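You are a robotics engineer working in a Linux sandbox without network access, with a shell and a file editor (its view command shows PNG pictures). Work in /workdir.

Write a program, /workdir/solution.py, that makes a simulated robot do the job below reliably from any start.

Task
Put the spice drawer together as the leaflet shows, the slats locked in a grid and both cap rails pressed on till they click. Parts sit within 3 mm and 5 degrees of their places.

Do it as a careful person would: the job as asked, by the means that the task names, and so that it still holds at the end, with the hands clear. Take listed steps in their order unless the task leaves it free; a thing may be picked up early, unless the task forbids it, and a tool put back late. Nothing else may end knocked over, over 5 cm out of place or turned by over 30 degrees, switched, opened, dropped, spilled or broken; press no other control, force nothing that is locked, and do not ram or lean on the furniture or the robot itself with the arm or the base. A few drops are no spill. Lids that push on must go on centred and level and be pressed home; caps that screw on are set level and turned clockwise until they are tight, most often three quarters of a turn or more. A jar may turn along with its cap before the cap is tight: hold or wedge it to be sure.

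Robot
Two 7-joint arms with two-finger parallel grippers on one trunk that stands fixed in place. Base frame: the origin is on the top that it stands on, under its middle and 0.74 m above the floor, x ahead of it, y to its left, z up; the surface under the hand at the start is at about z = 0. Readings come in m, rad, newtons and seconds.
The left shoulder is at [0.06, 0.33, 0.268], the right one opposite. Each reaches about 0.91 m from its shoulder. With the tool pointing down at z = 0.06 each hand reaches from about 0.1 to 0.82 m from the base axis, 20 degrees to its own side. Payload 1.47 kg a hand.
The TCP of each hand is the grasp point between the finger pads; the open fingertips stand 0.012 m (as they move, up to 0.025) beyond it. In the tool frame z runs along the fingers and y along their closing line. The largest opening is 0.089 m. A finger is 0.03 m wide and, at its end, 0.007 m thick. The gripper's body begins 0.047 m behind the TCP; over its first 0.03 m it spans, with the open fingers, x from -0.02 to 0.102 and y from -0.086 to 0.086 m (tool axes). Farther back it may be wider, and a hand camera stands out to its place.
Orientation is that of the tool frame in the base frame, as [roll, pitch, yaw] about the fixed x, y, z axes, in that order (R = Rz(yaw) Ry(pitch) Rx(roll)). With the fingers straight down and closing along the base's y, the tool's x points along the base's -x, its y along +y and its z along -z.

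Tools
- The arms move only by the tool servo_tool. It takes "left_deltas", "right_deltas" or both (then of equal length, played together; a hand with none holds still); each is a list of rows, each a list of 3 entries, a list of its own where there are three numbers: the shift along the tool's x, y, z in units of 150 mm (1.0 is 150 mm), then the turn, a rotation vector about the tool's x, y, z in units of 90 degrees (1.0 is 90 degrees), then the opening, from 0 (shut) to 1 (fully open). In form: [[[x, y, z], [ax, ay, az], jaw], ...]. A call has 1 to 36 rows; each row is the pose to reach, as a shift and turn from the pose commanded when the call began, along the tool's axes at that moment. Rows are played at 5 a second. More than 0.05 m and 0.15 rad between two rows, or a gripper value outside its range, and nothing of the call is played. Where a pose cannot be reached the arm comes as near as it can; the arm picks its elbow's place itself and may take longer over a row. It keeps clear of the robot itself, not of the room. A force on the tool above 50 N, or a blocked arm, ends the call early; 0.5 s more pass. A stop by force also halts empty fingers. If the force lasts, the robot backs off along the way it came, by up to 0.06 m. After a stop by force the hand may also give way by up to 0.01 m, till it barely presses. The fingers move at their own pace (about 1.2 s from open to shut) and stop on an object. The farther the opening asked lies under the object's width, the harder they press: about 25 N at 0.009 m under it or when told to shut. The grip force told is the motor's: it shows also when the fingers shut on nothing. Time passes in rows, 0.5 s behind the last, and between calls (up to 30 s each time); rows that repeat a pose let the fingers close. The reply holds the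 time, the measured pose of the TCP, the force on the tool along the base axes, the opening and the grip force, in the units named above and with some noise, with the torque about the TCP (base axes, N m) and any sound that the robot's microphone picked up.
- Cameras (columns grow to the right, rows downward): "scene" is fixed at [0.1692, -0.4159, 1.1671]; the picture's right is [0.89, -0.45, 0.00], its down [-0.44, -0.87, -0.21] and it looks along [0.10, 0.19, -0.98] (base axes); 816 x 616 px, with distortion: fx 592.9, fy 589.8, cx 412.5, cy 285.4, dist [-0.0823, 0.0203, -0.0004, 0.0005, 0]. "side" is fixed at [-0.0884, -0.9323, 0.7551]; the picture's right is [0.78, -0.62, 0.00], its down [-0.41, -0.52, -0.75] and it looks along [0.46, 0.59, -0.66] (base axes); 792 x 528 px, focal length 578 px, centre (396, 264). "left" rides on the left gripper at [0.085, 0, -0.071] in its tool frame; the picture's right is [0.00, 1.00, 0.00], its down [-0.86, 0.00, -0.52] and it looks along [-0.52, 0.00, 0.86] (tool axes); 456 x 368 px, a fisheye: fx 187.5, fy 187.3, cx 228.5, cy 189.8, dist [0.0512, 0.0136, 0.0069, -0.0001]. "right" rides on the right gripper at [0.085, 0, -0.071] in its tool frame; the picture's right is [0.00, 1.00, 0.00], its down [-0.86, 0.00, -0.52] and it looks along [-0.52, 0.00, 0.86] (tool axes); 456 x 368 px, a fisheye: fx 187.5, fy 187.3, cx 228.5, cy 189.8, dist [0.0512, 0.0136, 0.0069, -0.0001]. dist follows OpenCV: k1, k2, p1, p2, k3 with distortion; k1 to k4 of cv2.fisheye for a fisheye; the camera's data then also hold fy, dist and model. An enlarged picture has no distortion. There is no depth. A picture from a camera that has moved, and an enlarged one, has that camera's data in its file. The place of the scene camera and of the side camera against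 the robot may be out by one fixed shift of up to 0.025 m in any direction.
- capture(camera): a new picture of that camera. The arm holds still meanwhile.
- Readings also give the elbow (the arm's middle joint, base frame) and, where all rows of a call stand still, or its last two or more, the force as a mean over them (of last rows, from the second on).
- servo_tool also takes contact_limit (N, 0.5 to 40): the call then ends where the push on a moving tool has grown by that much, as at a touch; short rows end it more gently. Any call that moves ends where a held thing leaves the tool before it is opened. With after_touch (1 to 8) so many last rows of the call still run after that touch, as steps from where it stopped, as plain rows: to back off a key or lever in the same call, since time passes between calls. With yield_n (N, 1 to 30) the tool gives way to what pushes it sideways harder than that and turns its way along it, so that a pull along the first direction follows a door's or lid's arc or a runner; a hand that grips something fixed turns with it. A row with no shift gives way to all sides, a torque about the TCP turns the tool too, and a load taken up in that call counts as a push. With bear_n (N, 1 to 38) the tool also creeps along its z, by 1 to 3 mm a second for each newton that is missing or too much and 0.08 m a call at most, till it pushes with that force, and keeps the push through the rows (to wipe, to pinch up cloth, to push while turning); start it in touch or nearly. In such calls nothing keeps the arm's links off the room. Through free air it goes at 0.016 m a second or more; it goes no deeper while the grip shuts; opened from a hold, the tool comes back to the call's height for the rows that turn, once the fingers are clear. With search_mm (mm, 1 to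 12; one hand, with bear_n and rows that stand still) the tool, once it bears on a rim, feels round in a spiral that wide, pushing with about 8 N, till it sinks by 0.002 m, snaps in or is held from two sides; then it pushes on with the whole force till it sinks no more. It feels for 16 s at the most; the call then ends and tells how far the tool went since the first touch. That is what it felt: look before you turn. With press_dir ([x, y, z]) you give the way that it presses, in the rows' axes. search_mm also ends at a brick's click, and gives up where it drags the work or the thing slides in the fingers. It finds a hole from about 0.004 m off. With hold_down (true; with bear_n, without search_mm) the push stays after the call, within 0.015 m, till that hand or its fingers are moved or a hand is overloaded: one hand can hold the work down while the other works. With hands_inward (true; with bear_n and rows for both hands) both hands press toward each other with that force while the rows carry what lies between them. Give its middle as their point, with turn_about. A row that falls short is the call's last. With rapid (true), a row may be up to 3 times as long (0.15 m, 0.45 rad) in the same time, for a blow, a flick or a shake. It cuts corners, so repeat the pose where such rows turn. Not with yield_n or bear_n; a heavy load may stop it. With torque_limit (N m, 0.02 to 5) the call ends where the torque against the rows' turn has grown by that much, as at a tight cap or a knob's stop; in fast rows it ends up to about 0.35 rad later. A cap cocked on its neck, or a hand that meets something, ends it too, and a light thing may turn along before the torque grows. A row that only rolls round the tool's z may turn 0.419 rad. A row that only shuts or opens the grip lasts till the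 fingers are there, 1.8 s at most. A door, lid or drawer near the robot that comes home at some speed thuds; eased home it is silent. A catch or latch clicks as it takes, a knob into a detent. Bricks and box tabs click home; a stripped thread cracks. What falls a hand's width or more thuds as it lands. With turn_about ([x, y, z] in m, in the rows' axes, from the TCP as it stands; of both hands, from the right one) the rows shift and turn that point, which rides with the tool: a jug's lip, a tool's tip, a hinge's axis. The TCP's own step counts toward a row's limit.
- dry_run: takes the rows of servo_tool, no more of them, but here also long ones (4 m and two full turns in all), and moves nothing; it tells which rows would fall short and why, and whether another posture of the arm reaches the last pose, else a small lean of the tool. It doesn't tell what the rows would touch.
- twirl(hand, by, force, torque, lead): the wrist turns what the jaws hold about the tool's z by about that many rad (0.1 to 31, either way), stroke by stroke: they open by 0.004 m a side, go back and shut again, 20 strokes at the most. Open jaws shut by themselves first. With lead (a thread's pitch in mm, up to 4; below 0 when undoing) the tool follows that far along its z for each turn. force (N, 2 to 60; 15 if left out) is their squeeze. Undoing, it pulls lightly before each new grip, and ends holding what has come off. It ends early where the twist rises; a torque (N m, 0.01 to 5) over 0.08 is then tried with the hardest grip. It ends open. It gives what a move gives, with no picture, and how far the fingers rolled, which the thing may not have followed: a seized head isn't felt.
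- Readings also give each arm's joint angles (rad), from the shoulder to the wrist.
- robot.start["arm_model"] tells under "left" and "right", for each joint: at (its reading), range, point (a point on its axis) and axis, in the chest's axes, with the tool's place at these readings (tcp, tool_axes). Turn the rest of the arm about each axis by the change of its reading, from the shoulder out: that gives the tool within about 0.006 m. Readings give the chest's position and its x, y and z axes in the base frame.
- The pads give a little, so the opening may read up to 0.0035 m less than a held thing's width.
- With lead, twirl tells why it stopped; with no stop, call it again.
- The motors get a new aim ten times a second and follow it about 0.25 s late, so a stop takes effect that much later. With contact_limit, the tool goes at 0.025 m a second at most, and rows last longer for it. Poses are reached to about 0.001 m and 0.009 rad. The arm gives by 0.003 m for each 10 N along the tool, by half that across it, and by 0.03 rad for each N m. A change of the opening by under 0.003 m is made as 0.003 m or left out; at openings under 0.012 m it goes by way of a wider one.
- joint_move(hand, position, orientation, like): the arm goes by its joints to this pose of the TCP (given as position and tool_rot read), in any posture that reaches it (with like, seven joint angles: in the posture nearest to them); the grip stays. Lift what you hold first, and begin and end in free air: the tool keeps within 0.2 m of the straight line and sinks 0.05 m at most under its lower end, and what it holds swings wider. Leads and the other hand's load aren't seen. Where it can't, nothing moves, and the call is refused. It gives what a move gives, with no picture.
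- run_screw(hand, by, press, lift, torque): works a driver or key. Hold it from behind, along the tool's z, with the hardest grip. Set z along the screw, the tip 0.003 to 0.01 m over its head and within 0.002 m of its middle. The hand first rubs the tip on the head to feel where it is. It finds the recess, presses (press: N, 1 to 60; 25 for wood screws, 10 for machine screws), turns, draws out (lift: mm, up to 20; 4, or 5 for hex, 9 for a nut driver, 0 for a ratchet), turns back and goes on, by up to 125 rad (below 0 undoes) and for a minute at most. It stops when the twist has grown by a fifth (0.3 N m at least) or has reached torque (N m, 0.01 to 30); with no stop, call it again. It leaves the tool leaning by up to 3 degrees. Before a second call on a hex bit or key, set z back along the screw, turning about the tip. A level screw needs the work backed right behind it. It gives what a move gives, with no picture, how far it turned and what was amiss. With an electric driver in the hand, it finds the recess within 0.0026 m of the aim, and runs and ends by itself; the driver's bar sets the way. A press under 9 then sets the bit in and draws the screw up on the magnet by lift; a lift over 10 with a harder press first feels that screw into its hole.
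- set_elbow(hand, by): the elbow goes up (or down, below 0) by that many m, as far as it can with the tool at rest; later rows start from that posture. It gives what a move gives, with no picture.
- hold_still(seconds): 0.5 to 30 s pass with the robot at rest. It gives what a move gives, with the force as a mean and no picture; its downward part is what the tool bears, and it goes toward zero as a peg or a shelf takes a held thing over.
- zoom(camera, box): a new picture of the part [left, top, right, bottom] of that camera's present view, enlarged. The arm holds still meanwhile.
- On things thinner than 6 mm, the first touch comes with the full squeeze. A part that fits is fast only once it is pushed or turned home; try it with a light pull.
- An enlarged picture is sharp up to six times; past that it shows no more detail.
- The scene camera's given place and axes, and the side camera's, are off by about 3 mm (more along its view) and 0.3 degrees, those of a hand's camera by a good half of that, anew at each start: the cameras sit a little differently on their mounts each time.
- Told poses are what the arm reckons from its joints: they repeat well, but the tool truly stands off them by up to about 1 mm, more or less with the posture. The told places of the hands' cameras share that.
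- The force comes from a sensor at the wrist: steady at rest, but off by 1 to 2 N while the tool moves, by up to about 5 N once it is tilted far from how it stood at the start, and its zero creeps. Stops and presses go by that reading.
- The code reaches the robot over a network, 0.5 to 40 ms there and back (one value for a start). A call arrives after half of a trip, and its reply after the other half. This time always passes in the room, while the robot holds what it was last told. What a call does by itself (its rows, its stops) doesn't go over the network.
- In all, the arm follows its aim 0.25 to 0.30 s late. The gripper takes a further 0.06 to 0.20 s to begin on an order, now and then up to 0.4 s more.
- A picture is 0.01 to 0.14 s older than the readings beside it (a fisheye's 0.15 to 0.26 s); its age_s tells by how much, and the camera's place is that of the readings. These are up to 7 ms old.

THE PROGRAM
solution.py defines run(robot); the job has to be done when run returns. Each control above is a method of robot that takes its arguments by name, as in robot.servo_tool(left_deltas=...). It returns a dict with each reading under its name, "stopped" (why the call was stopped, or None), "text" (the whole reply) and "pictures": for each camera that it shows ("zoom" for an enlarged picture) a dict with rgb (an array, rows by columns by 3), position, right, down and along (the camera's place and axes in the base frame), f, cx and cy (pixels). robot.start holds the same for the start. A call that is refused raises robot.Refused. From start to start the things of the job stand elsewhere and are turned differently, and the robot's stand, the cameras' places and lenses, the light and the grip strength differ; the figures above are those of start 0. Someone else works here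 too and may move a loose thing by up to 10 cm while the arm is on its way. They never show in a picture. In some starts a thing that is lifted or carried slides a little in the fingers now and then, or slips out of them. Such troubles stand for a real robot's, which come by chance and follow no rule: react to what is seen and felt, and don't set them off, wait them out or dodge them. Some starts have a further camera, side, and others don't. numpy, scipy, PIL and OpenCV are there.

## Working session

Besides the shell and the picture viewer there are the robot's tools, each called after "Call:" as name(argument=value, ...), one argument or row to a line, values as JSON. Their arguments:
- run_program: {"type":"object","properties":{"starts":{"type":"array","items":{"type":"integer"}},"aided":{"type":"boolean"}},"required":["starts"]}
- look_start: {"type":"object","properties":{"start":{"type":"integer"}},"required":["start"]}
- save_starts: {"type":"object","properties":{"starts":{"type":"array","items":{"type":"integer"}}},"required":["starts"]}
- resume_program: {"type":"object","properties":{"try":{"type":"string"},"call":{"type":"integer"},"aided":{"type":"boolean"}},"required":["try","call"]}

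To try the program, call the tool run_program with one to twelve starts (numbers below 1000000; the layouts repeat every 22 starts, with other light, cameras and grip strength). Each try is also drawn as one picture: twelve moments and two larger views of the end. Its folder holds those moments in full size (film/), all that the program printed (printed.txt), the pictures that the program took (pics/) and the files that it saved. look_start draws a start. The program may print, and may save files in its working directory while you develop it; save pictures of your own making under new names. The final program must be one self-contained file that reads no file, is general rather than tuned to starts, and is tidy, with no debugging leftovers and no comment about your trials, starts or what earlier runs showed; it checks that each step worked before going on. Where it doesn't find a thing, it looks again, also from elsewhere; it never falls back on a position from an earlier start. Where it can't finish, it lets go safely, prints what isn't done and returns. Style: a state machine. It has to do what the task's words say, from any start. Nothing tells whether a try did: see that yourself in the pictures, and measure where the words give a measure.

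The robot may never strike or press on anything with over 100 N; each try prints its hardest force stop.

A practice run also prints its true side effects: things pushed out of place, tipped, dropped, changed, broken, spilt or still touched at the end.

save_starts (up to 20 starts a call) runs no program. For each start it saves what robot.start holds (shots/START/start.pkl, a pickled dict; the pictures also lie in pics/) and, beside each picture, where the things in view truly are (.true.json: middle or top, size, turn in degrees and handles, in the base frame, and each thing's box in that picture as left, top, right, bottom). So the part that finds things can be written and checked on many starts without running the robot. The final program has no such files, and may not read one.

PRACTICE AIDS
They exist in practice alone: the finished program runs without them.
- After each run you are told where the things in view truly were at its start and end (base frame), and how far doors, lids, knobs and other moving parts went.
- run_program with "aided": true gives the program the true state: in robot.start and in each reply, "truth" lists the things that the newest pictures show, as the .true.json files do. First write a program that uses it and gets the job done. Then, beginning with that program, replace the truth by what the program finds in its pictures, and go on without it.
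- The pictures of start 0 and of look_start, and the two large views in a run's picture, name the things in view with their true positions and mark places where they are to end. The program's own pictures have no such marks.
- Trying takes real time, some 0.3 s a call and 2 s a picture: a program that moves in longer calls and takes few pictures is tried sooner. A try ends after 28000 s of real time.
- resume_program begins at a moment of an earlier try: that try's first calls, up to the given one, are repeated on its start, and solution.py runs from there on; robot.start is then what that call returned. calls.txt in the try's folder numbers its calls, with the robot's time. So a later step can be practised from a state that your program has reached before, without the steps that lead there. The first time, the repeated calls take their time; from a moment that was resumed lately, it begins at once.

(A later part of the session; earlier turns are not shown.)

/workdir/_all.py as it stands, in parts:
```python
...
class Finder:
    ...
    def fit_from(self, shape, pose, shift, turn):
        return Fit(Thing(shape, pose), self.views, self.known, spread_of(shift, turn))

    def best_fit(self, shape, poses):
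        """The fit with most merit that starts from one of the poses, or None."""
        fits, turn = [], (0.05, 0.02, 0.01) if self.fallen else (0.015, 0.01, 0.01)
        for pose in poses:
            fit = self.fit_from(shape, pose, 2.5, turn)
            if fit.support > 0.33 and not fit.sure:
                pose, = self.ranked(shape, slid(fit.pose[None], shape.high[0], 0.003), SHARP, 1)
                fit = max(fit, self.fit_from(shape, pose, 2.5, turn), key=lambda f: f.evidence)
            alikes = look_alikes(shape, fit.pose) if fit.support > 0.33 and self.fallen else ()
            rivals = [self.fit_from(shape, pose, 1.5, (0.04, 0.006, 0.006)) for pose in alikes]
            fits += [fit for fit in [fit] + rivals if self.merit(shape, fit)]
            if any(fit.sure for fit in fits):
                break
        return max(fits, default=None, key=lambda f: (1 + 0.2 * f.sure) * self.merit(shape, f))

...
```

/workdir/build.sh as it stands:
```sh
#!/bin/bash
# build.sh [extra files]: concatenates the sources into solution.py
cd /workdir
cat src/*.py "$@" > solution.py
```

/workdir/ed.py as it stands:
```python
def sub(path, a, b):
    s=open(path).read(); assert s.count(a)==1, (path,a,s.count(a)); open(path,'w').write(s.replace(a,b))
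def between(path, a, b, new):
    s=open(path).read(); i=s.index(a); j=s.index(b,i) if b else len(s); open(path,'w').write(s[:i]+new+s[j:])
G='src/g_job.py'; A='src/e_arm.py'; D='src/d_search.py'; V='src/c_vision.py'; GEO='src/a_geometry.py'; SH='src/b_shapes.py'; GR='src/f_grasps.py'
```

```bash
cd /workdir && cat src/g_job.py | sed -n 440,870p
```

```text
class Job(Planner):
    """The state machine: each state is a method of its name that returns the next state.

    For the present part, trail holds the poses that it has had, misses counts searches in vain,
    caught counts how often it stuck on its way in, and away points from the end that did.
    """

    def __init__(self, robot):
        super().__init__(robot)
        self.views, self.visits = [], Counter()
        self.trail, self.misses, self.caught, self.away = [], 0, 0, 1

    def run(self):
        state = State.SURVEY
        while state is not State.FINISH and self.visits[state] < VISITS:
            self.visits[state] += 1
            try:
                state = getattr(self, state.name.lower())()
            except Dropped:
                state = State.SEARCH
            except Blocked:
                state = State.RECOVER
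        self.finish()

    # ---- finding the kit

    def survey(self):
        """Looks the table over, each time from higher up, and finds the frame: in the views of
        one hand, since the two cameras do not agree before they are calibrated."""
        self.views = self.tour(0.33 + 0.03 * min(self.visits[State.SURVEY] - 1, 2))
        for arm in self.arms[::-1]:
            views = [view for view in self.views if view.arm is arm]
            self.frame = self.frame or next(iter(Finder(views, []).find([FRAME])), None)
        if not self.frame:
            return State.SURVEY if self.visits[State.SURVEY] < 3 else State.FINISH
        return State.IDENTIFY if self.visits[State.IDENTIFY] else State.CALIBRATE

    def calibrate(self):
        """Takes both hands round the frame, to learn how their cameras sit."""
        views = [view for arm in self.arms[::-1]
                 for view in self.ring(arm, self.frame.middle, 0.22, 0.18)]
        fit_mounts(self.frame, views, self.things(self.frame))
        self.place_frame(self.frame.pose)
        return State.IDENTIFY

    def identify(self):
        """Finds the rest of the kit in the survey's views; in the last survey also lying down."""
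        last = self.visits[State.SURVEY] > 2
        finder = Finder(self.views, self.things(), np.eye(4) if last else None)
        for find in (finder.find_plain, finder.find):
            self.add(find([shape for shape in self.missing() if shape is not BATTEN]))
        self.add(Finder(self.views, self.things()).find([BATTEN] * self.missing().count(BATTEN)))
        complete = all(shape in (LEAFLET, BATTEN) for shape in self.missing())
        return State.CHOOSE if complete or last else State.SURVEY

    # ---- getting hold of a part

    def choose(self):
        """Begins the leaflet's next step."""
        if not self.steps:
            return State.INSPECT
        self.visits.clear()
        self.part, self.spoilt = None, []
        self.part = next(iter(self.spares()), None)
        self.trail = [self.part.pose] if self.part else []
        return State.LOCATE if self.part else State.SEARCH

    def locate(self):
        """Plans a grasp, and checks from close by that the part is where it was thought to be."""
        if not self.plan():
            return State.DISLODGE if self.visits[State.SEARCH] else State.SEARCH
        arm, part, ends = self.arm, self.part, ends_of(self.part.shape)
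        arm.opening = self.grasp.opening
        self.move(arm, backed(part.pose @ self.grasp.pose, STAND_OFF))
        fit = Fit(part, [arm.look(core_corners(part))], self.things(part), resting_spread(part))
        if not (fit.good or self.visits[State.SEARCH] and fit.support > 0.55):
            return State.SEARCH
        moved = np.linalg.norm(apply(fit.pose, ends) - apply(part.pose, ends), axis=1)
        part.pose = fit.pose
        return State.PICK if moved.max() < 0.004 else State.LOCATE

    def search(self):
        """Looks for a part that was dropped or moved: round its last place, round a spot nearer
        to the frame, then everywhere; and so on with the places that it had before."""
        lost, self.misses = self.part, self.misses + 1
        if lost in self.parts:
            self.parts.remove(lost)
        for arm in self.arms:
            arm.let_go(arm.width + 0.014)
            arm.glide(raised(arm.aim, max(0, 0.24 - arm.aim[2, 3])))
            arm.opening = FULL_OPENING
        if self.misses == 1 and lost:
            self.trail.append(lost.pose)
        if self.trail and self.misses % 3:
            spot, again = self.trail[-1 - self.misses // 3:][0][:3, 3], self.misses % 3 - 1
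            spot = spot + 0.1 * again * unit(self.frame.middle - spot)
            views = self.ring(self.nearest_arms(spot)[0], spot, 0.25 + 0.03 * again, 0.22, 7)
        else:
            views = self.tour()
        self.refit_frame(views)
        found = self.look_for(self.step.shape, views, [self.target(np.eye(4))] + self.trail)
        if not found:
            return State.SEARCH if self.misses < 9 else State.FINISH
        self.part, self.misses = found[0], 0
        return State.VERIFY if self.misfit(self.part, self.step).max() < 0.008 else State.LOCATE

    def dislodge(self):
        """Gets at a part that cannot be gripped: by taking its like first, else by a push."""
        stray = self.part
        in_frame = (np.abs(apply(inverse(self.frame.pose), stray.middle)) < FRAME.core[1])[:2].all()
        for spare in () if in_frame else self.spares():
            self.part = spare
            if self.plan():
                self.trail = [spare.pose]
                return State.LOCATE
        self.part = stray
        for arm, tips, shift, drag in self.pushes():
            self.park(self.partner(arm))
            if arm.can_reach([backed(tips, 0.04), tips, shift @ tips]):
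                arm.grip(0)
                self.move(arm, backed(tips, 0.04))
                travel = (self.drag if drag else self.push)(arm, tips, shift)
                stray.pose = pose_of(max(0, travel - RUN_UP) * unit(shift[:3, 3])) @ stray.pose
                arm.glide(backed(arm.aim, 0.08), 0.012)
                return State.SEARCH
        self.spoilt = []
        return State.SEARCH if self.visits[State.DISLODGE] < 4 else State.FINISH

    def push(self, arm, tips, shift):
        """Sets the fingers down behind the part and pushes gently; tells how far they went."""
        if arm.feel(tips, 4):
            return 0
        arm.feel(shift @ tips, 9)
        travel = distance(tips, arm.pose)
        arm.glide(blend(arm.aim, tips, 0.2))
        return travel

    def drag(self, arm, tips, shift):
        """Bears the fingers lightly on the part and draws it along; tells how far they went."""
        if not arm.feel(raised(tips, -0.01), 3):
            return 0
        arm.glide(raised(arm.aim, -7 * GIVE))
        arm.feel(shift @ arm.aim, 12)
        return distance(tips, arm.pose)

    def pick(self):
        """Grips the part and lifts it."""
        arm, grasp = self.arm, self.grasp
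        if self.close_on(arm, grasp) and not self.slid_away():
            self.grasp, self.caught = grasp.lifted, 0
            arm.glide(raised(arm.aim, 0.03), 0.008)
            return self.after_grasp()
        if self.visits[State.PICK] > 1:
            self.spoilt.append(self.part.pose @ grasp.pose)
        corrected = self.part.shape is RAIL and self.roll_by_feel()
        self.draw_back(arm, grasp)
        return State.LOCATE if corrected else State.SEARCH

    def slid_away(self):
        """Whether a rail, which no rack holds, has been moved lengthwise since the last look."""
        if self.part.shape is not RAIL or self.visits[State.PICK] > 1:
            return False
        fit = Fit(self.part, [self.arm.look_at_load()], self.things(self.part),
                  spread_of((2.5, 1, 1), 0.01))
        return fit.match.crosswise.any() and not fit.good

    def roll_by_feel(self):
        """Takes a rail to lie a quarter turn round if the fingers have met its other width."""
        rail, widths = self.part, np.ptp(RAIL.core, axis=0)[1:]
        if abs(self.arm.width + self.grasp.lifted.width - widths.sum()) > 0.002:
            return False
        pose = max(look_alikes(RAIL, squared(RAIL, rail.pose))[::2], key=lambda pose: pose[2, 2])
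        rail.pose = raised(pose, RAIL.levels(rail.pose)[0] - RAIL.levels(pose)[0])
        return True

    def draw_back(self, arm, grasp):
        arm.let_go(grasp.opening)
        arm.glide(backed(arm.aim, STAND_OFF), 0.015)

    def close_on(self, arm, grasp):
        """Goes in from the stand-off and shuts the fingers; tells whether they hold the part."""
        part, goal = self.part, self.part.pose @ grasp.pose
        arm.glide(backed(goal, 0.032), 0.015)
        if arm.feel(goal, 5):
            if distance(arm.pose, goal) > 0.003:
                return False
            arm.glide(backed(arm.aim, 1.2 * MM))
        rest = arm.load
        arm.grip(0)
        if not grasp.lifted.width - 0.003 < arm.width < grasp.width + 0.003:
            return False
        off = step_between(goal, arm.pose) * (1, 0, 1, 0, 1, 0)
        arm.take(part, inverse(grasp.lifted.pose @ pose_of(off[:3], off[3:])))
        arm.glide(arm.eased(arm.load - rest))
        return True

    def after_grasp(self):
        if self.grasp.quarter and abs(self.grasp.along) < self.part.shape.aside + OFF_MIDDLE:
            return State.HAND_OVER
        return State.RESTAGE if self.flip is None else State.ALIGN

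    def restage(self):
        """Puts the part down in the open, to take it anew: close by, or between the arms."""
        arm = self.arm
        self.set_upright(arm)
        near = arm.aim[:2, 3] if self.visits[State.RESTAGE] % 3 else MEETING[:2]
        self.move(arm, self.free_place(near))
        self.put_down(arm)
        return State.LOCATE

    def put_down(self, arm):
        """Lowers the load till it rests and lets go; holds on if the arm cannot get down."""
        arm.feel(raised(arm.aim, -arm.aim[2, 3]), 4)
        if self.part.shape.levels(self.part.pose)[0] > 0.11:
            raise Blocked
        arm.let_go(self.grasp.width + 0.012)
        arm.glide(raised(arm.aim, STAND_OFF), 0.015)

    def hand_over(self):
        """Passes a part that is not held by its top to the other hand."""
        giver, taker, part = self.arm, self.partner(self.arm), self.part
        self.park(taker)
        for offered, grasp, flip in self.meetings():
            if giver.can_reach([offered]):
                self.move(giver, offered)
                tool = part.pose @ grasp.pose
                if taker.can_reach([backed(tool, STAND_OFF), tool]):
                    break
        else:
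            return State.RESTAGE
        taker.opening = grasp.opening
        self.move(taker, backed(tool, STAND_OFF))
        self.measure_offer(taker.look(core_corners(part)))
        if not self.close_on(taker, grasp):
            self.draw_back(taker, grasp)
            return State.HAND_OVER if self.visits[State.HAND_OVER] % 2 else State.RESTAGE
        self.arm, self.grasp, self.flip = taker, grasp, flip
        giver.let_go(giver.width + 0.024)
        giver.glide(backed(giver.aim, STAND_OFF), 0.012)
        self.set_upright(taker)
        return self.after_grasp()

    def measure_offer(self, view):
        """Finds how the part sits in the fingers that offer it. It may have tipped about their
        closing line; the heavy front may have swung any way."""
        giver, part, closing = self.arm, self.part, np.abs(self.arm.hold[1, :3])
        spreads = [spread_of(3, 0.02), spread_of(5 - 3 * closing, 0.01 + 0.12 * closing)]
        spreads += [spread_of(3, 0.1)] * (part.shape is FRONT)
        fit = max((Fit(part, [view], [giver.hand], spread, pivot=inverse(giver.hold)[:3, 3])
                   for spread in spreads), key=lambda fit: fit.support)
        if fit.good or fit.support > 0.52:
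            giver.take(part, inverse(giver.pose) @ fit.pose)

    # ---- fitting it

    def align(self):
        """Brings the part over the frame; measures the frame, and the part in the fingers."""
        arm, hover = self.arm, self.hover(0.2)
        self.move(arm, hover)
        arm.raise_elbow()
        views = [arm.look_at_load(), arm.look(core_corners(self.frame))]
        if not self.refit_frame(views):
            views = self.ring(arm, self.frame.middle, 0.3, 0.24)
            for frame in Finder(views, self.things(self.frame, *self.fitted)).find([FRAME]):
                self.place_frame(frame.pose)
            return State.ALIGN
        self.measure_hold(views[0])
        if self.part.shape is RAIL and self.inverted(views[0]):
            return State.HAND_OVER
        near = distance(hover, self.hover(0.2)) < 0.01 and angle_between(hover, self.hover()) < 0.04
        return State.INSERT if near or self.visits[State.ALIGN] % 3 == 0 else State.ALIGN

    def measure_hold(self, view):
        """Finds how the part sits in the fingers: level, else tipped, else slid along. One that is
        held deeper than a rail may also have slid far down."""
        arm, part, others = self.arm, self.part, self.things(self.part)
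        slides = (0,) if part.shape is RAIL else (0, 0.012)
        doubts = (((0.7 + self.caught, 0.7, 4), 0.015), ((1.5, 1.5, 8), 0.08), ((10, 1, 3), 0.015))
        for stage, (shift, tip) in enumerate(doubts):
            fits = [Fit(Thing(part.shape, raised(part.pose, -slide)), [view], others,
                        spread_of(shift, (0.004, tip, 0.004)), pivot=inverse(arm.hold)[:3, 3])
                    for slide in slides]
            fit = fits[-1] if fits[-1].support > fits[0].support + 2 * BENEFIT else fits[0]
            if fit.support > 0.55 and (fit.good or stage < 2):
                arm.take(part, inverse(arm.pose) @ fit.pose)
                if fit.good or stage == self.caught == 0:
                    return

    def inverted(self, view):
        """Whether the held rail shows the edges of its open side; its hold is then corrected."""
        arm, rail = self.arm, self.part
        fit = Fit(Thing(RAIL, look_alikes(RAIL, rail.pose)[1]), [view], self.things(rail),
                  spread_of((0.7, 0.7, 2), (0.004, 0.015, 0.004)))
        if fit.support > 0.46:
            arm.take(rail, inverse(arm.pose) @ fit.pose)
            self.grasp = self.grasp._replace(quarter=2)
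        return self.grasp.quarter == 2

    def insert(self):
        """Lowers the part into its seat and lets go. One that sticks on the way is aligned anew,
        and in the end taken anew."""
        arm, part = self.arm, self.part
        height, load = self.lower()
        if height > min(0.02, self.step.entrance - 0.0045):
            tipping = load[3:] @ part.pose[:3, 1]
            self.caught += 1
            self.away = np.sign(tipping) if abs(tipping) > 0.1 else self.away
            return State.ALIGN if self.caught % len(NUDGES) else State.RESTAGE
        arm.glide(raised(arm.eased(load), GIVE * max(0, load[2])))
        arm.let_go(self.grasp.width + 0.014)
        arm.glide(backed(arm.aim, 0.04), 0.012)
        part.pose = self.target(self.flip)
        return State.PRESS if part.shape is RAIL else State.VERIFY

    def lower(self):
        """Lowers the part towards its seat, steering it through the air and then giving way to
        the grooves. Tells how high over the seat it came to rest, and the load that stopped it."""
        arm, part, entrance = self.arm, self.part, self.step.entrance
        along, across = NUDGES[self.caught % len(NUDGES)]
        nudge = pose_of((self.away * along * MM, across * MM, 0))
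        goal = self.target(self.flip) @ nudge @ inverse(arm.hold)
        ends, stalls = apply(arm.hold, ends_of(part.shape)), 0
        arm.glide(raised(goal, entrance + HOVER), 0.01)
        rest, load, height = arm.load, np.zeros(6), entrance + HOVER
        while height > -0.008 and stalls < 3:
            aside = np.linalg.norm(load[:2]) > 2.5
            drop = 0.002 if aside else 0.007 if height > entrance - 0.012 else 0.01
            aim = arm.steered(goal, ends) if height > entrance + 0.002 else arm.eased(load)
            met = arm.feel(raised(aim, -drop), 8 + 3 * stalls)
            load, height = arm.load - rest, arm.pose[2, 3] - goal[2, 3]
            borne = met or load[2] > 3 or abs(load[3:] @ part.pose[:3, 1]) > 0.25
            if borne and not 0.005 < height < entrance - 0.0045:
                break
            stalls += met or load[2] > 8
        return height, load

    @property
    def clicked(self):
        """Whether more clicks have been heard than the rails fitted so far account for."""
        rails = sum(part.shape is RAIL for part in self.fitted)
        return sum(arm.clicks for arm in self.arms) > rails

    def press(self):
        """Presses on the part's top with the shut fingers: lightly, or on a rail till it clicks."""
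        arm, part = self.arm, self.part
        top, force = part.shape.core.mean(axis=0), 34 if part.shape is RAIL else 12
        top[2] = part.shape.core[1, 2] + tip_reach(0)
        yaw = arm.split(arm.aim)[1]
        arm.grip(0)
        for along in (0, 0.07, -0.07) if part.shape is RAIL else (0,):
            touch = hand_pose(apply(part.pose, top + (along, 0, 0)), yaw)
            self.move(arm, raised(touch, 0.025))
            rest = arm.load
            arm.glide(raised(touch, 0.01))
            arm.feel(raised(arm.aim, -0.04), 5)
            for _ in range(10):
                if self.clicked or arm.load[2] - rest[2] > force:
                    break
                arm.play([raised(arm.eased(arm.load - rest), -0.002)] * 3)
            arm.glide(raised(arm.pose, 0.02), 0.01)
            if self.clicked:
                break
        return State.VERIFY

    def verify(self):
        """Ends the step if the part is seen in its seat or, for a rail, has clicked."""
        arm, part = self.arm, self.part
        arm.opening = FULL_OPENING
        above = hand_pose((*part.middle[:2], 0.21), arm.split(arm.aim)[1])
        views = self.views_from(arm, [above @ pose_of((0, aside, 0)) for aside in (-0.07, 0.07)],
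                                core_corners(part))
        if part.shape is not RAIL:
            self.refit_frame(views)
        seen = self.measure(part, self.step, views)
        if not self.clicked:
            if not seen:
                return State.SEARCH
            aside, high = self.misfit(part, self.step) > SEATED
            if aside or high or part.shape is RAIL:
                return State.LOCATE if aside or self.visits[State.PRESS] >= 2 else State.PRESS
        self.fitted[part] = inverse(self.frame.pose) @ part.pose
        self.steps.pop(0)
        arm.straighten()
        return State.CHOOSE

    # ---- mishaps and the end

    def recover(self):
        """Frees the arms after a move that was blocked, and takes the work up again."""
        for arm in self.arms:
            if distance(arm.aim, arm.home) > 0.01:
                rise = np.clip(0.3 - arm.aim[2, 3], 0, 0.04)
                arm.play(line(arm.aim, raised(arm.aim, rise), 0.01))
                arm.straighten()
        if not self.steps:
            return State.FINISH
        if self.visits[State.SURVEY]:
            return State.SURVEY
        if self.arm and self.arm.held:
            return self.after_grasp() if self.visits[State.RECOVER] % 3 else State.RESTAGE
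        if self.part and self.grasp:
            self.spoilt.append(self.part.pose @ self.grasp.pose)
        return State.SEARCH

    def inspect(self):
        """Looks the drawer over; a step whose part is not seen in its seat counts as not done."""
        views = self.ring(self.arm, self.frame.middle, 0.24, 0.18)
        self.steps = [step for step, part in zip(STEPS, self.fitted)
                      if not self.measure(part, step, views, 0.4)
                      or (self.misfit(part, step) > SEATED + MM).any()]
        return State.FINISH

    def finish(self):
        """Puts down what is still held, takes the hands clear and reports."""
        for arm in sorted(self.arms, key=lambda arm: arm.held is not None):
            with suppress(Blocked, Dropped):
                if arm.held:
                    with suppress(Blocked):
                        self.move(arm, self.free_place(arm.aim[:2, 3]))
                    self.put_down(arm)
            with suppress(Blocked, Dropped):
                self.park(arm)
        print("Not done: " + ", ".join(step.name for step in self.steps) if self.steps
              else "The drawer is assembled.")


def run(robot):
    Job(robot).run()
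```

```bash
cd /workdir && cat src/c_vision.py && cat t47.py
```

```text
# ---------------------------------------------------------------- pictures and edge fitting

EDGE_CONTRAST = 0.02  # the slope of brightness, against brightness, at which an edge counts half
DARK = 30  # added to brightness, so that the grain in dark parts does not pass for edges
BENEFIT = 0.04  # the support that a fit may lack and still be preferred for its plainer pose


def spread_of(shift_mm, turn):
    return np.concatenate([np.broadcast_to(shift_mm, 3) * MM, np.broadcast_to(turn, 3)])


class View:
    """An enlarged picture of a hand's camera; it follows that camera's calibration."""

    def __init__(self, picture, arm):
        self.arm = arm
        self.told = np.eye(4)
        self.told[:3] = np.transpose([picture[k] for k in ("right", "down", "along", "position")])
        self.told[:3, :3] = Rotation.from_matrix(self.told[:3, :3]).as_matrix()
        self.focal = float(picture["f"])
        self.centre = np.array([picture["cx"], picture["cy"]]) - 0.5
        self.image = picture["rgb"].astype(np.float32)
        self.size = np.array(self.image.shape[1::-1])
        self.gripper = arm.pose, np.concatenate([finger_boxes(arm.width), PALM])

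    @property
    def pose(self):
        return self.told @ self.arm.mount

    def project(self, points):
        """Pixels and depths of points of the base frame."""
        pose = self.pose
        local = (points - pose[:3, 3]) @ pose[:3, :3]
        depth = np.maximum(local[..., 2], 1e-3)
        return self.centre + self.focal * local[..., :2] / depth[..., None], depth

    def rays(self, pixels):
        """The rays through pixels, of depth one."""
        flat = (pixels - self.centre) / self.focal
        return np.concatenate([flat, np.ones_like(flat[..., :1])], axis=-1) @ self.pose[:3, :3].T

    def inside(self, pixels, margin=4):
        return ((pixels > margin) & (pixels < self.size - 1 - margin)).all(axis=-1)

    def visible(self, thing, others):
        """Indices of the thing's edge points that this view shows."""
        shape, eye = thing.shape, self.pose[:3, 3]
        points = apply(thing.pose, shape.points + 0.25 * MM * shape.outward)
        rays = points - eye
        sideways = np.abs((unit(rays) * (shape.tangents @ thing.pose[:3, :3].T)).sum(axis=1)) < 0.95
        chosen = np.nonzero(self.inside(self.project(points)[0]) & sideways)[0]
        chosen = chosen[Solid(thing.placed).first_hit(eye, rays[chosen])[0] > 1]
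        hit = solid_of(others, self.gripper).first_hit(eye, rays[chosen])[0]
        return chosen[hit > 1 - 2 * MM / np.linalg.norm(rays[chosen], axis=1)]

    @cached_property
    def segments(self):
        """The picture's straight edges, as pairs of pixels."""
        grey = np.clip(112 * np.log(1 + self.image / DARK).mean(axis=2), 0, 255).astype(np.uint8)
        found = cv2.createLineSegmentDetector(cv2.LSD_REFINE_STD, 0.8, 0.6, 1.0).detect(grey)[0]
        found = np.zeros((0, 2, 2)) if found is None else found.reshape(-1, 2, 2).astype(float)
        return found[np.linalg.norm(found[:, 1] - found[:, 0], axis=1) > 7]

    def edges_near(self, pixels, along, stretch, reach, count=4):
        """Offsets (px, along the normal) and strengths (0 to 1) of the edges near each pixel."""
        normal = along[:, ::-1] * (-1, 1)
        steps = np.arange(-reach - 3, reach + 4)
        sweep = np.linspace(-0.5, 0.5, 7)[:, None] * (stretch[:, None] * along)[:, None]
        grid = pixels[:, None, None] + steps[:, None, None] * normal[:, None, None] + sweep[:, None]
        grid = grid.reshape(len(pixels), -1, 2).astype(np.float32)
        strip = cv2.remap(self.image, grid, None, cv2.INTER_LINEAR, borderMode=cv2.BORDER_REPLICATE)
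        strip = strip.reshape(len(pixels), len(steps), -1, 3).mean(axis=2)
        slope = (2 * (strip[:, 3:-1] - strip[:, 1:-3]) + strip[:, 4:] - strip[:, :-4]) / 8
        slope = np.sqrt((slope ** 2).mean(axis=2))
        before, here, after = slope[:, :-2], slope[:, 1:-1], slope[:, 2:]
        peak = (here >= before) & (here > after)
        offset = steps[3:-3] + 0.5 * (before - after) / np.minimum(before - 2 * here + after, -1e-9)
        faint = EDGE_CONTRAST * (strip[:, 3:-3].mean(axis=2) + DARK)
        strength = np.where(peak, here ** 2 / (here ** 2 + faint ** 2), 0)
        best = np.argsort(-strength * (1 - 0.3 * np.abs(steps[3:-3]) / reach), axis=1)[:, :count]
        return (np.take_along_axis(np.where(peak, offset, 0), best, 1),
                np.take_along_axis(strength, best, 1))


class Match:
    """A thing's visible edge points, each with the edges that the views show near it.

    Offsets are in metres at the point's depth. A step is a shift and a turn of the thing in its
    own axes, about the pivot; slopes tells how a step moves each point across its edge.
    """

    def __init__(self, thing, views, others, spread, pivot):
        shape, turn = thing.shape, thing.pose[:3, :3]
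        rows = [(np.zeros((0, 6)), np.zeros((0, 4)), np.zeros((0, 4)), np.zeros(0),
                 np.zeros(0, int), np.zeros(0, int))]
        for number, view in enumerate(views):
            index = view.visible(thing, others)
            if len(index) == 0:
                continue
            points = apply(thing.pose, shape.points[index])
            pixels, depth = view.project(points)
            ahead = view.project(points + 3 * MM * shape.tangents[index] @ turn.T)[0] - pixels
            along, pixel_size = unit(ahead), depth / view.focal
            normal = along[:, ::-1] * (-1, 1)
            lean = -((pixels - view.centre) * normal).sum(axis=1) / view.focal
            across = np.column_stack([normal, lean]) @ view.pose[:3, :3].T @ turn
            slopes = np.hstack([across, np.cross(shape.points[index] - pivot, across)])
            reach = (2.5 * np.linalg.norm(slopes * spread, axis=1) + MM) / pixel_size
            stretch = np.clip(np.linalg.norm(ahead, axis=1), 4, 14)
            offsets, strengths = view.edges_near(pixels, along, stretch,
                                                 int(np.clip(reach.max(), 4, 90)))
            rows.append((slopes, offsets * pixel_size[:, None], strengths,
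                         np.hypot(0.3 * MM, 0.6 * pixel_size), index, np.full(len(index), number)))
        (self.slopes, self.offsets, self.strengths, self.blur, self.index,
         self.view) = map(np.concatenate, zip(*rows))
        self.crosswise = shape.tangents[self.index, 0] == 0

    def agreement(self, step, slack):
        """How well each point meets each of its edges after a step."""
        miss = self.offsets - (self.slopes @ step)[:, None]
        return self.strengths * np.exp(-0.5 * miss ** 2 / (self.blur ** 2 + slack ** 2)[:, None])

    def best_of(self, steps, slack, spread):
        """The step, of many, that a sample of the points agrees with best."""
        stride = 1 + len(self.blur) // 500
        moves = (steps @ self.slopes[::stride].T).astype(np.float32)
        blur = (2 * (self.blur[::stride] ** 2 + slack ** 2)).astype(np.float32)
        agreement = np.zeros_like(moves)
        for offsets, strengths in zip(*(a[::stride].T.astype(np.float32)
                                        for a in (self.offsets, self.strengths))):
            misses = (offsets - moves) ** 2 / blur
            np.maximum(agreement, strengths / (1 + misses / 2) ** 2, out=agreement)
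        unlikely = 0.5 * ((steps / spread) ** 2).sum(axis=1)
        return steps[np.argmax(stride * agreement.sum(axis=1) - unlikely)]

    def pull(self, step, slack):
        """Each point's wanted offset and its weight, for a least squares step."""
        agreement = self.agreement(step, slack)
        best = agreement.argmax(axis=1)[:, None]
        weight = np.take_along_axis(agreement, best, 1)[:, 0] / (self.blur ** 2 + slack ** 2)
        return np.take_along_axis(self.offsets, best, 1)[:, 0], weight


class Fit:
    """The pose of a thing that agrees best with the views, within a spread about its pose.

    spread holds the doubt in the shift along and the turn about the thing's own axes. support
    is the share of its visible edges that the views show, end_support that of its cross edges;
    cov is the doubt that is left, as a covariance.
    """

    def __init__(self, thing, views, others, spread, pivot=None):
        spread = np.asarray(spread, float)
        pivot = thing.shape.middle if pivot is None else pivot
        self.pose, self.support, self.end_support, self.seen = thing.pose, 0.0, 0.0, 0
        self.cov, taken = np.diag(spread ** 2), np.zeros(6)
        for narrowing in (1.0, 0.3, 0.0):
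            guess = Thing(thing.shape, self.pose)
            self.match = Match(guess, views, others, narrowing * spread, pivot)
            if len(self.match.blur) < 10:
                return
            step = self._search(spread, taken) if narrowing == 1 else np.zeros(6)
            step = self._polish(step, spread, taken, 0)
            taken += step
            self.pose = self.pose @ pose_of(pivot + step[:3], step[3:]) @ pose_of(-pivot)
        agreement = self.match.agreement(step, 0).max(axis=1)
        ends = agreement[self.match.crosswise]
        self.support, self.seen = agreement.mean(), len(agreement)
        self.end_support = ends.sum() / max(len(ends), 4)

    @property
    def good(self):
        return self.support > 0.42 and self.end_support > 0.3

    @property
    def sure(self):
        return self.support > 0.57 and self.end_support > 0.48

    @property
    def clarity(self):
        return self.support + self.end_support

    @property
    def evidence(self):
        return self.seen * (self.support - 0.35)

    def _search(self, spread, taken):
        """A step found by ever closer random trials and by scans along each axis."""
        match, random, step = self.match, np.random.default_rng(0), np.zeros(6)
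        size = np.median(np.linalg.norm(match.slopes * spread, axis=1))
        for scale, count in ((1.2, 600), (0.4, 200), (0.15, 100)):
            trials = np.vstack([step, step + scale * spread * random.normal(size=(count, 6))])
            step = match.best_of(trials, 0.15 * scale * size, spread)
        step = self._polish(step, spread, taken, 0.1 * size)
        for axis in range(6):
            trials = np.tile(step, (62, 1))
            trials[1:, axis] = np.linspace(-2.5, 2.5, 61) * spread[axis]
            step = match.best_of(trials, 0.04 * size, spread)
        return step

    def _polish(self, step, spread, taken, slack):
        """The step after a few rounds of weighted least squares."""
        slopes = self.match.slopes
        for _ in range(6):
            wanted, weight = self.match.pull(step, slack)
            weighted = 0.2 * slopes.T * weight
            stiffness = weighted @ slopes + np.diag(spread ** -2.0)
            step = np.linalg.solve(stiffness, weighted @ wanted - taken / spread ** 2)
        self.cov = np.linalg.inv(stiffness)
        return step


def fit_mounts(frame, views, others):
    """Finds how the cameras sit on the hands, and the frame's pose, from views all round it."""
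    arms = list(dict.fromkeys(view.arm for view in views))
    pivot, wobble = frame.shape.middle, np.diag(spread_of(0.3, 0.001) ** 2)
    prior = np.concatenate([spread_of((5, 5, 0.3), (0.001, 0.001, 0.02))]
                           + [spread_of((1.5, 1.5, 3), 0.003)] * len(arms)) ** -2.0
    for spread in (spread_of(3, 0.006), spread_of(1, 0.003)):
        middle = frame.pose @ pose_of(pivot)
        stiffness = np.diag(prior)
        pull = -prior * np.concatenate([(0, 0, frame.pose[2, 3], 0, 0, 0)]
                                       + [step_between(np.eye(4), arm.mount) for arm in arms])
        for view in views:
            fit = Fit(frame, [view], others, spread)
            lever, first = transport(inverse(middle) @ view.pose), 6 + 6 * arms.index(view.arm)
            slopes = np.eye(6, len(prior))
            slopes[:, first:first + 6] = -lever
            weighted = slopes.T @ np.linalg.inv(fit.cov + lever @ wobble @ lever.T)
            stiffness += weighted @ slopes
            pull += weighted @ step_between(middle, fit.pose @ pose_of(pivot))
        steps = [pose_of(*step) for step in np.linalg.solve(stiffness, pull).reshape(-1, 2, 3)]
        frame.pose = levelled(middle @ steps[0] @ pose_of(-pivot))
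        for arm, step in zip(arms, steps[1:]):
            arm.mount = arm.mount @ step
"""offline identification: t47.py NOISE RUN..."""
from dev import *
noise=float(sys.argv[1]); rng=np.random.default_rng(int(noise*100))
Y={'back panel':[25],'front':[-478],'short slat':[78,126,174],'long slat':[-385,-433]}
for run in sys.argv[2:]:
    R=Run('runs/'+run); ks=R.tags('survey'); S=pickle.load(open(f'runs/{run}/states.pkl','rb'))
    s=next(s for s in S if s['state']=='IDENTIFY')
    for name,a in zip(('left','right'),s['arms']): R.arms[name].mount=a['mount']@pose_of(noise*rng.normal(size=3)*0.6*MM,noise*rng.normal(size=3)*0.002)
    for n in range(len(ks)//14):
        j=Job.__new__(Job); j.frame,j.fixtures,j.parts,j.fitted=Thing(FRAME,s['things'][0][1]),[],[],{}
        j.visits=Counter({State.SURVEY:1}); j.views=[R.view(k) for k in ks[14*n:14*n+14]]
        t=time.process_time(); r=j.identify()
        wrong=[f"{p.shape.name}{show(p.pose)}" for p in j.parts if p.shape.name in Y and not(abs(p.pose[0,3]-0.33)<0.006 and min(abs(p.pose[1,3]*1e3-y) for y in Y[p.shape.name])<6)]
        print(run,n,r.name,'missing',[s.name for s in j.missing()],'WRONG' if wrong else '',wrong or '',['%.0f,%.0f'%tuple(p.pose[:2,3]*1e3) for p in j.parts if p.shape is RAIL],'%.0fs'%(time.process_time()-t),flush=True)
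```

```bash
cd /workdir && cp -r src src_bak11 && python - <<'E'
from ed import *
sub(D,'''                fit = max(fit, self.fit_from(shape, pose, 2.5, turn), key=lambda f: f.evidence)
''','''                fit = max(fit, self.fit_from(shape, pose, (8, 2.5, 2.5), turn),
                          key=lambda fit: fit.evidence)
''')
E
./build.sh tail_dev.py; head -30 dev.py; export OMP_NUM_THREADS=1; (time python t47.py 0 047_start10 047_start0 047_start1 047_start2 047_start4 047_start5 047_start6 047_start7 > /tmp/a.txt 2>&1) 2>/tmp/at.txt & python t47.py 0 047_start8 047_start9 051_start18 051_start19 051_start20 051_start21 046_start49 > /tmp/b.txt 2>&1; wait; cat /tmp/a.txt /tmp/b.txt /tmp/at.txt
```

```text
"""dev harness: loads src/*.py into this module"""
import glob, pickle, sys, time, json, os
exec(compile(''.join(open(f).read() for f in sorted(glob.glob('/workdir/src/*.py'))), '/workdir/_all.py', 'exec'))
open('/workdir/_all.py','w').write(''.join(open(f).read() for f in sorted(glob.glob('/workdir/src/*.py'))))
from view import tile
np.set_printoptions(precision=4, suppress=True, linewidth=170)
class FakeArm:
    def __init__(s, name): s.name=name; s.mount=np.eye(4)
def mkview(d, arms):
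    v=View.__new__(View); v.arm=arms[d['arm']]; v.told=d['told']; v.focal=d['focal']; v.centre=d['centre']; v.rgb=d['rgb']
    v.image=d['rgb'].astype(np.float32); v.size=np.array(v.image.shape[1::-1]); v.gripper=d['gripper']; v.tag=d.get('tag'); return v
def loadviews(path):
    arms={n:FakeArm(n) for n in ('left','right')}
    return [mkview(d,arms) for d in pickle.load(open(path,'rb'))], arms
def draw(v, things, others=(), s=2, gain=1.4, label='', crop=None):
    im=v.image[:,:,::-1]
    im=(255*(im/255.)**(1/gain)).astype(np.uint8)
    im=cv2.resize(im,None,fx=s,fy=s,interpolation=cv2.INTER_CUBIC)
    cols=[(0,255,0),(255,255,0),(0,0,255),(255,0,255),(0,255,255),(255,128,0)]
    for k,t in enumerate(things):
        idx=v.visible(t,[o for o in list(things)+list(others) if o is not t])
        px=(v.project(apply(t.pose,t.shape.points[idx]))[0]+0.5)*s-0.5
        for p in px: cv2.circle(im,(int(p[0]*16),int(p[1]*16)),10,cols[k%6],-1,cv2.LINE_AA,4)
    cv2.putText(im,label,(2,14),0,0.5,(0,255,0),1)
    if crop is not None: im=im[crop[1]*s:crop[3]*s,crop[0]*s:crop[2]*s]
    return im
def upright(x,y,z,yaw): return pose_of((x,y,z),(0,0,np.radians(yaw)))
def true_things(start):
    T={}
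    for f in glob.glob(f'/workdir/shots/{start%22}/pics/*.true.json'):
047_start10 0 CHOOSE missing []   ['379,283', '300,-675'] 27s
047_start0 0 CHOOSE missing []   ['391,282', '362,-684'] 35s
047_start0 1 CHOOSE missing []   ['390,282', '362,-684'] 35s
047_start1 0 CHOOSE missing []   ['319,262', '362,-668'] 24s
047_start2 0 CHOOSE missing []   ['262,300', '255,-631'] 41s
047_start4 0 CHOOSE missing []   ['290,315', '414,-619'] 23s
047_start5 0 CHOOSE missing []   ['329,276', '311,-654'] 23s
047_start6 0 CHOOSE missing []   ['383,297', '315,-664'] 26s
047_start7 0 CHOOSE missing []   ['246,270', '262,-637'] 31s
047_start8 0 CHOOSE missing []   ['350,315', '337,-669'] 50s
047_start9 0 CHOOSE missing []   ['329,325', '254,-630'] 19s
051_start18 0 CHOOSE missing []   ['340,326', '335,-687'] 24s
051_start19 0 CHOOSE missing []   ['345,307', '415,-618'] 56s
051_start19 1 CHOOSE missing []   ['345,307', '415,-618'] 32s
051_start20 0 CHOOSE missing []   ['363,277', '274,-646'] 35s
051_start21 0 CHOOSE missing []   ['362,260', '415,-571'] 30s
046_start49 0 CHOOSE missing []   ['329,278', '311,-653'] 23s

real	4m28.736s
user	4m21.959s
sys	0m3.412s
```

```bash
cd /workdir && ./build.sh && cp solution.py final_055.py && cp -r src src_bak12 && python -m py_compile solution.py && awk 'length>100' solution.py | wc -l && tail -5 solution.py && grep -n "open(\|pickle\|truth" solution.py; df -h /workdir | tail -1
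```

```text
0
              else "The drawer is assembled.")


def run(robot):
    Job(robot).run()
/dev/vda        252G  2.6G   79G   4% /
```

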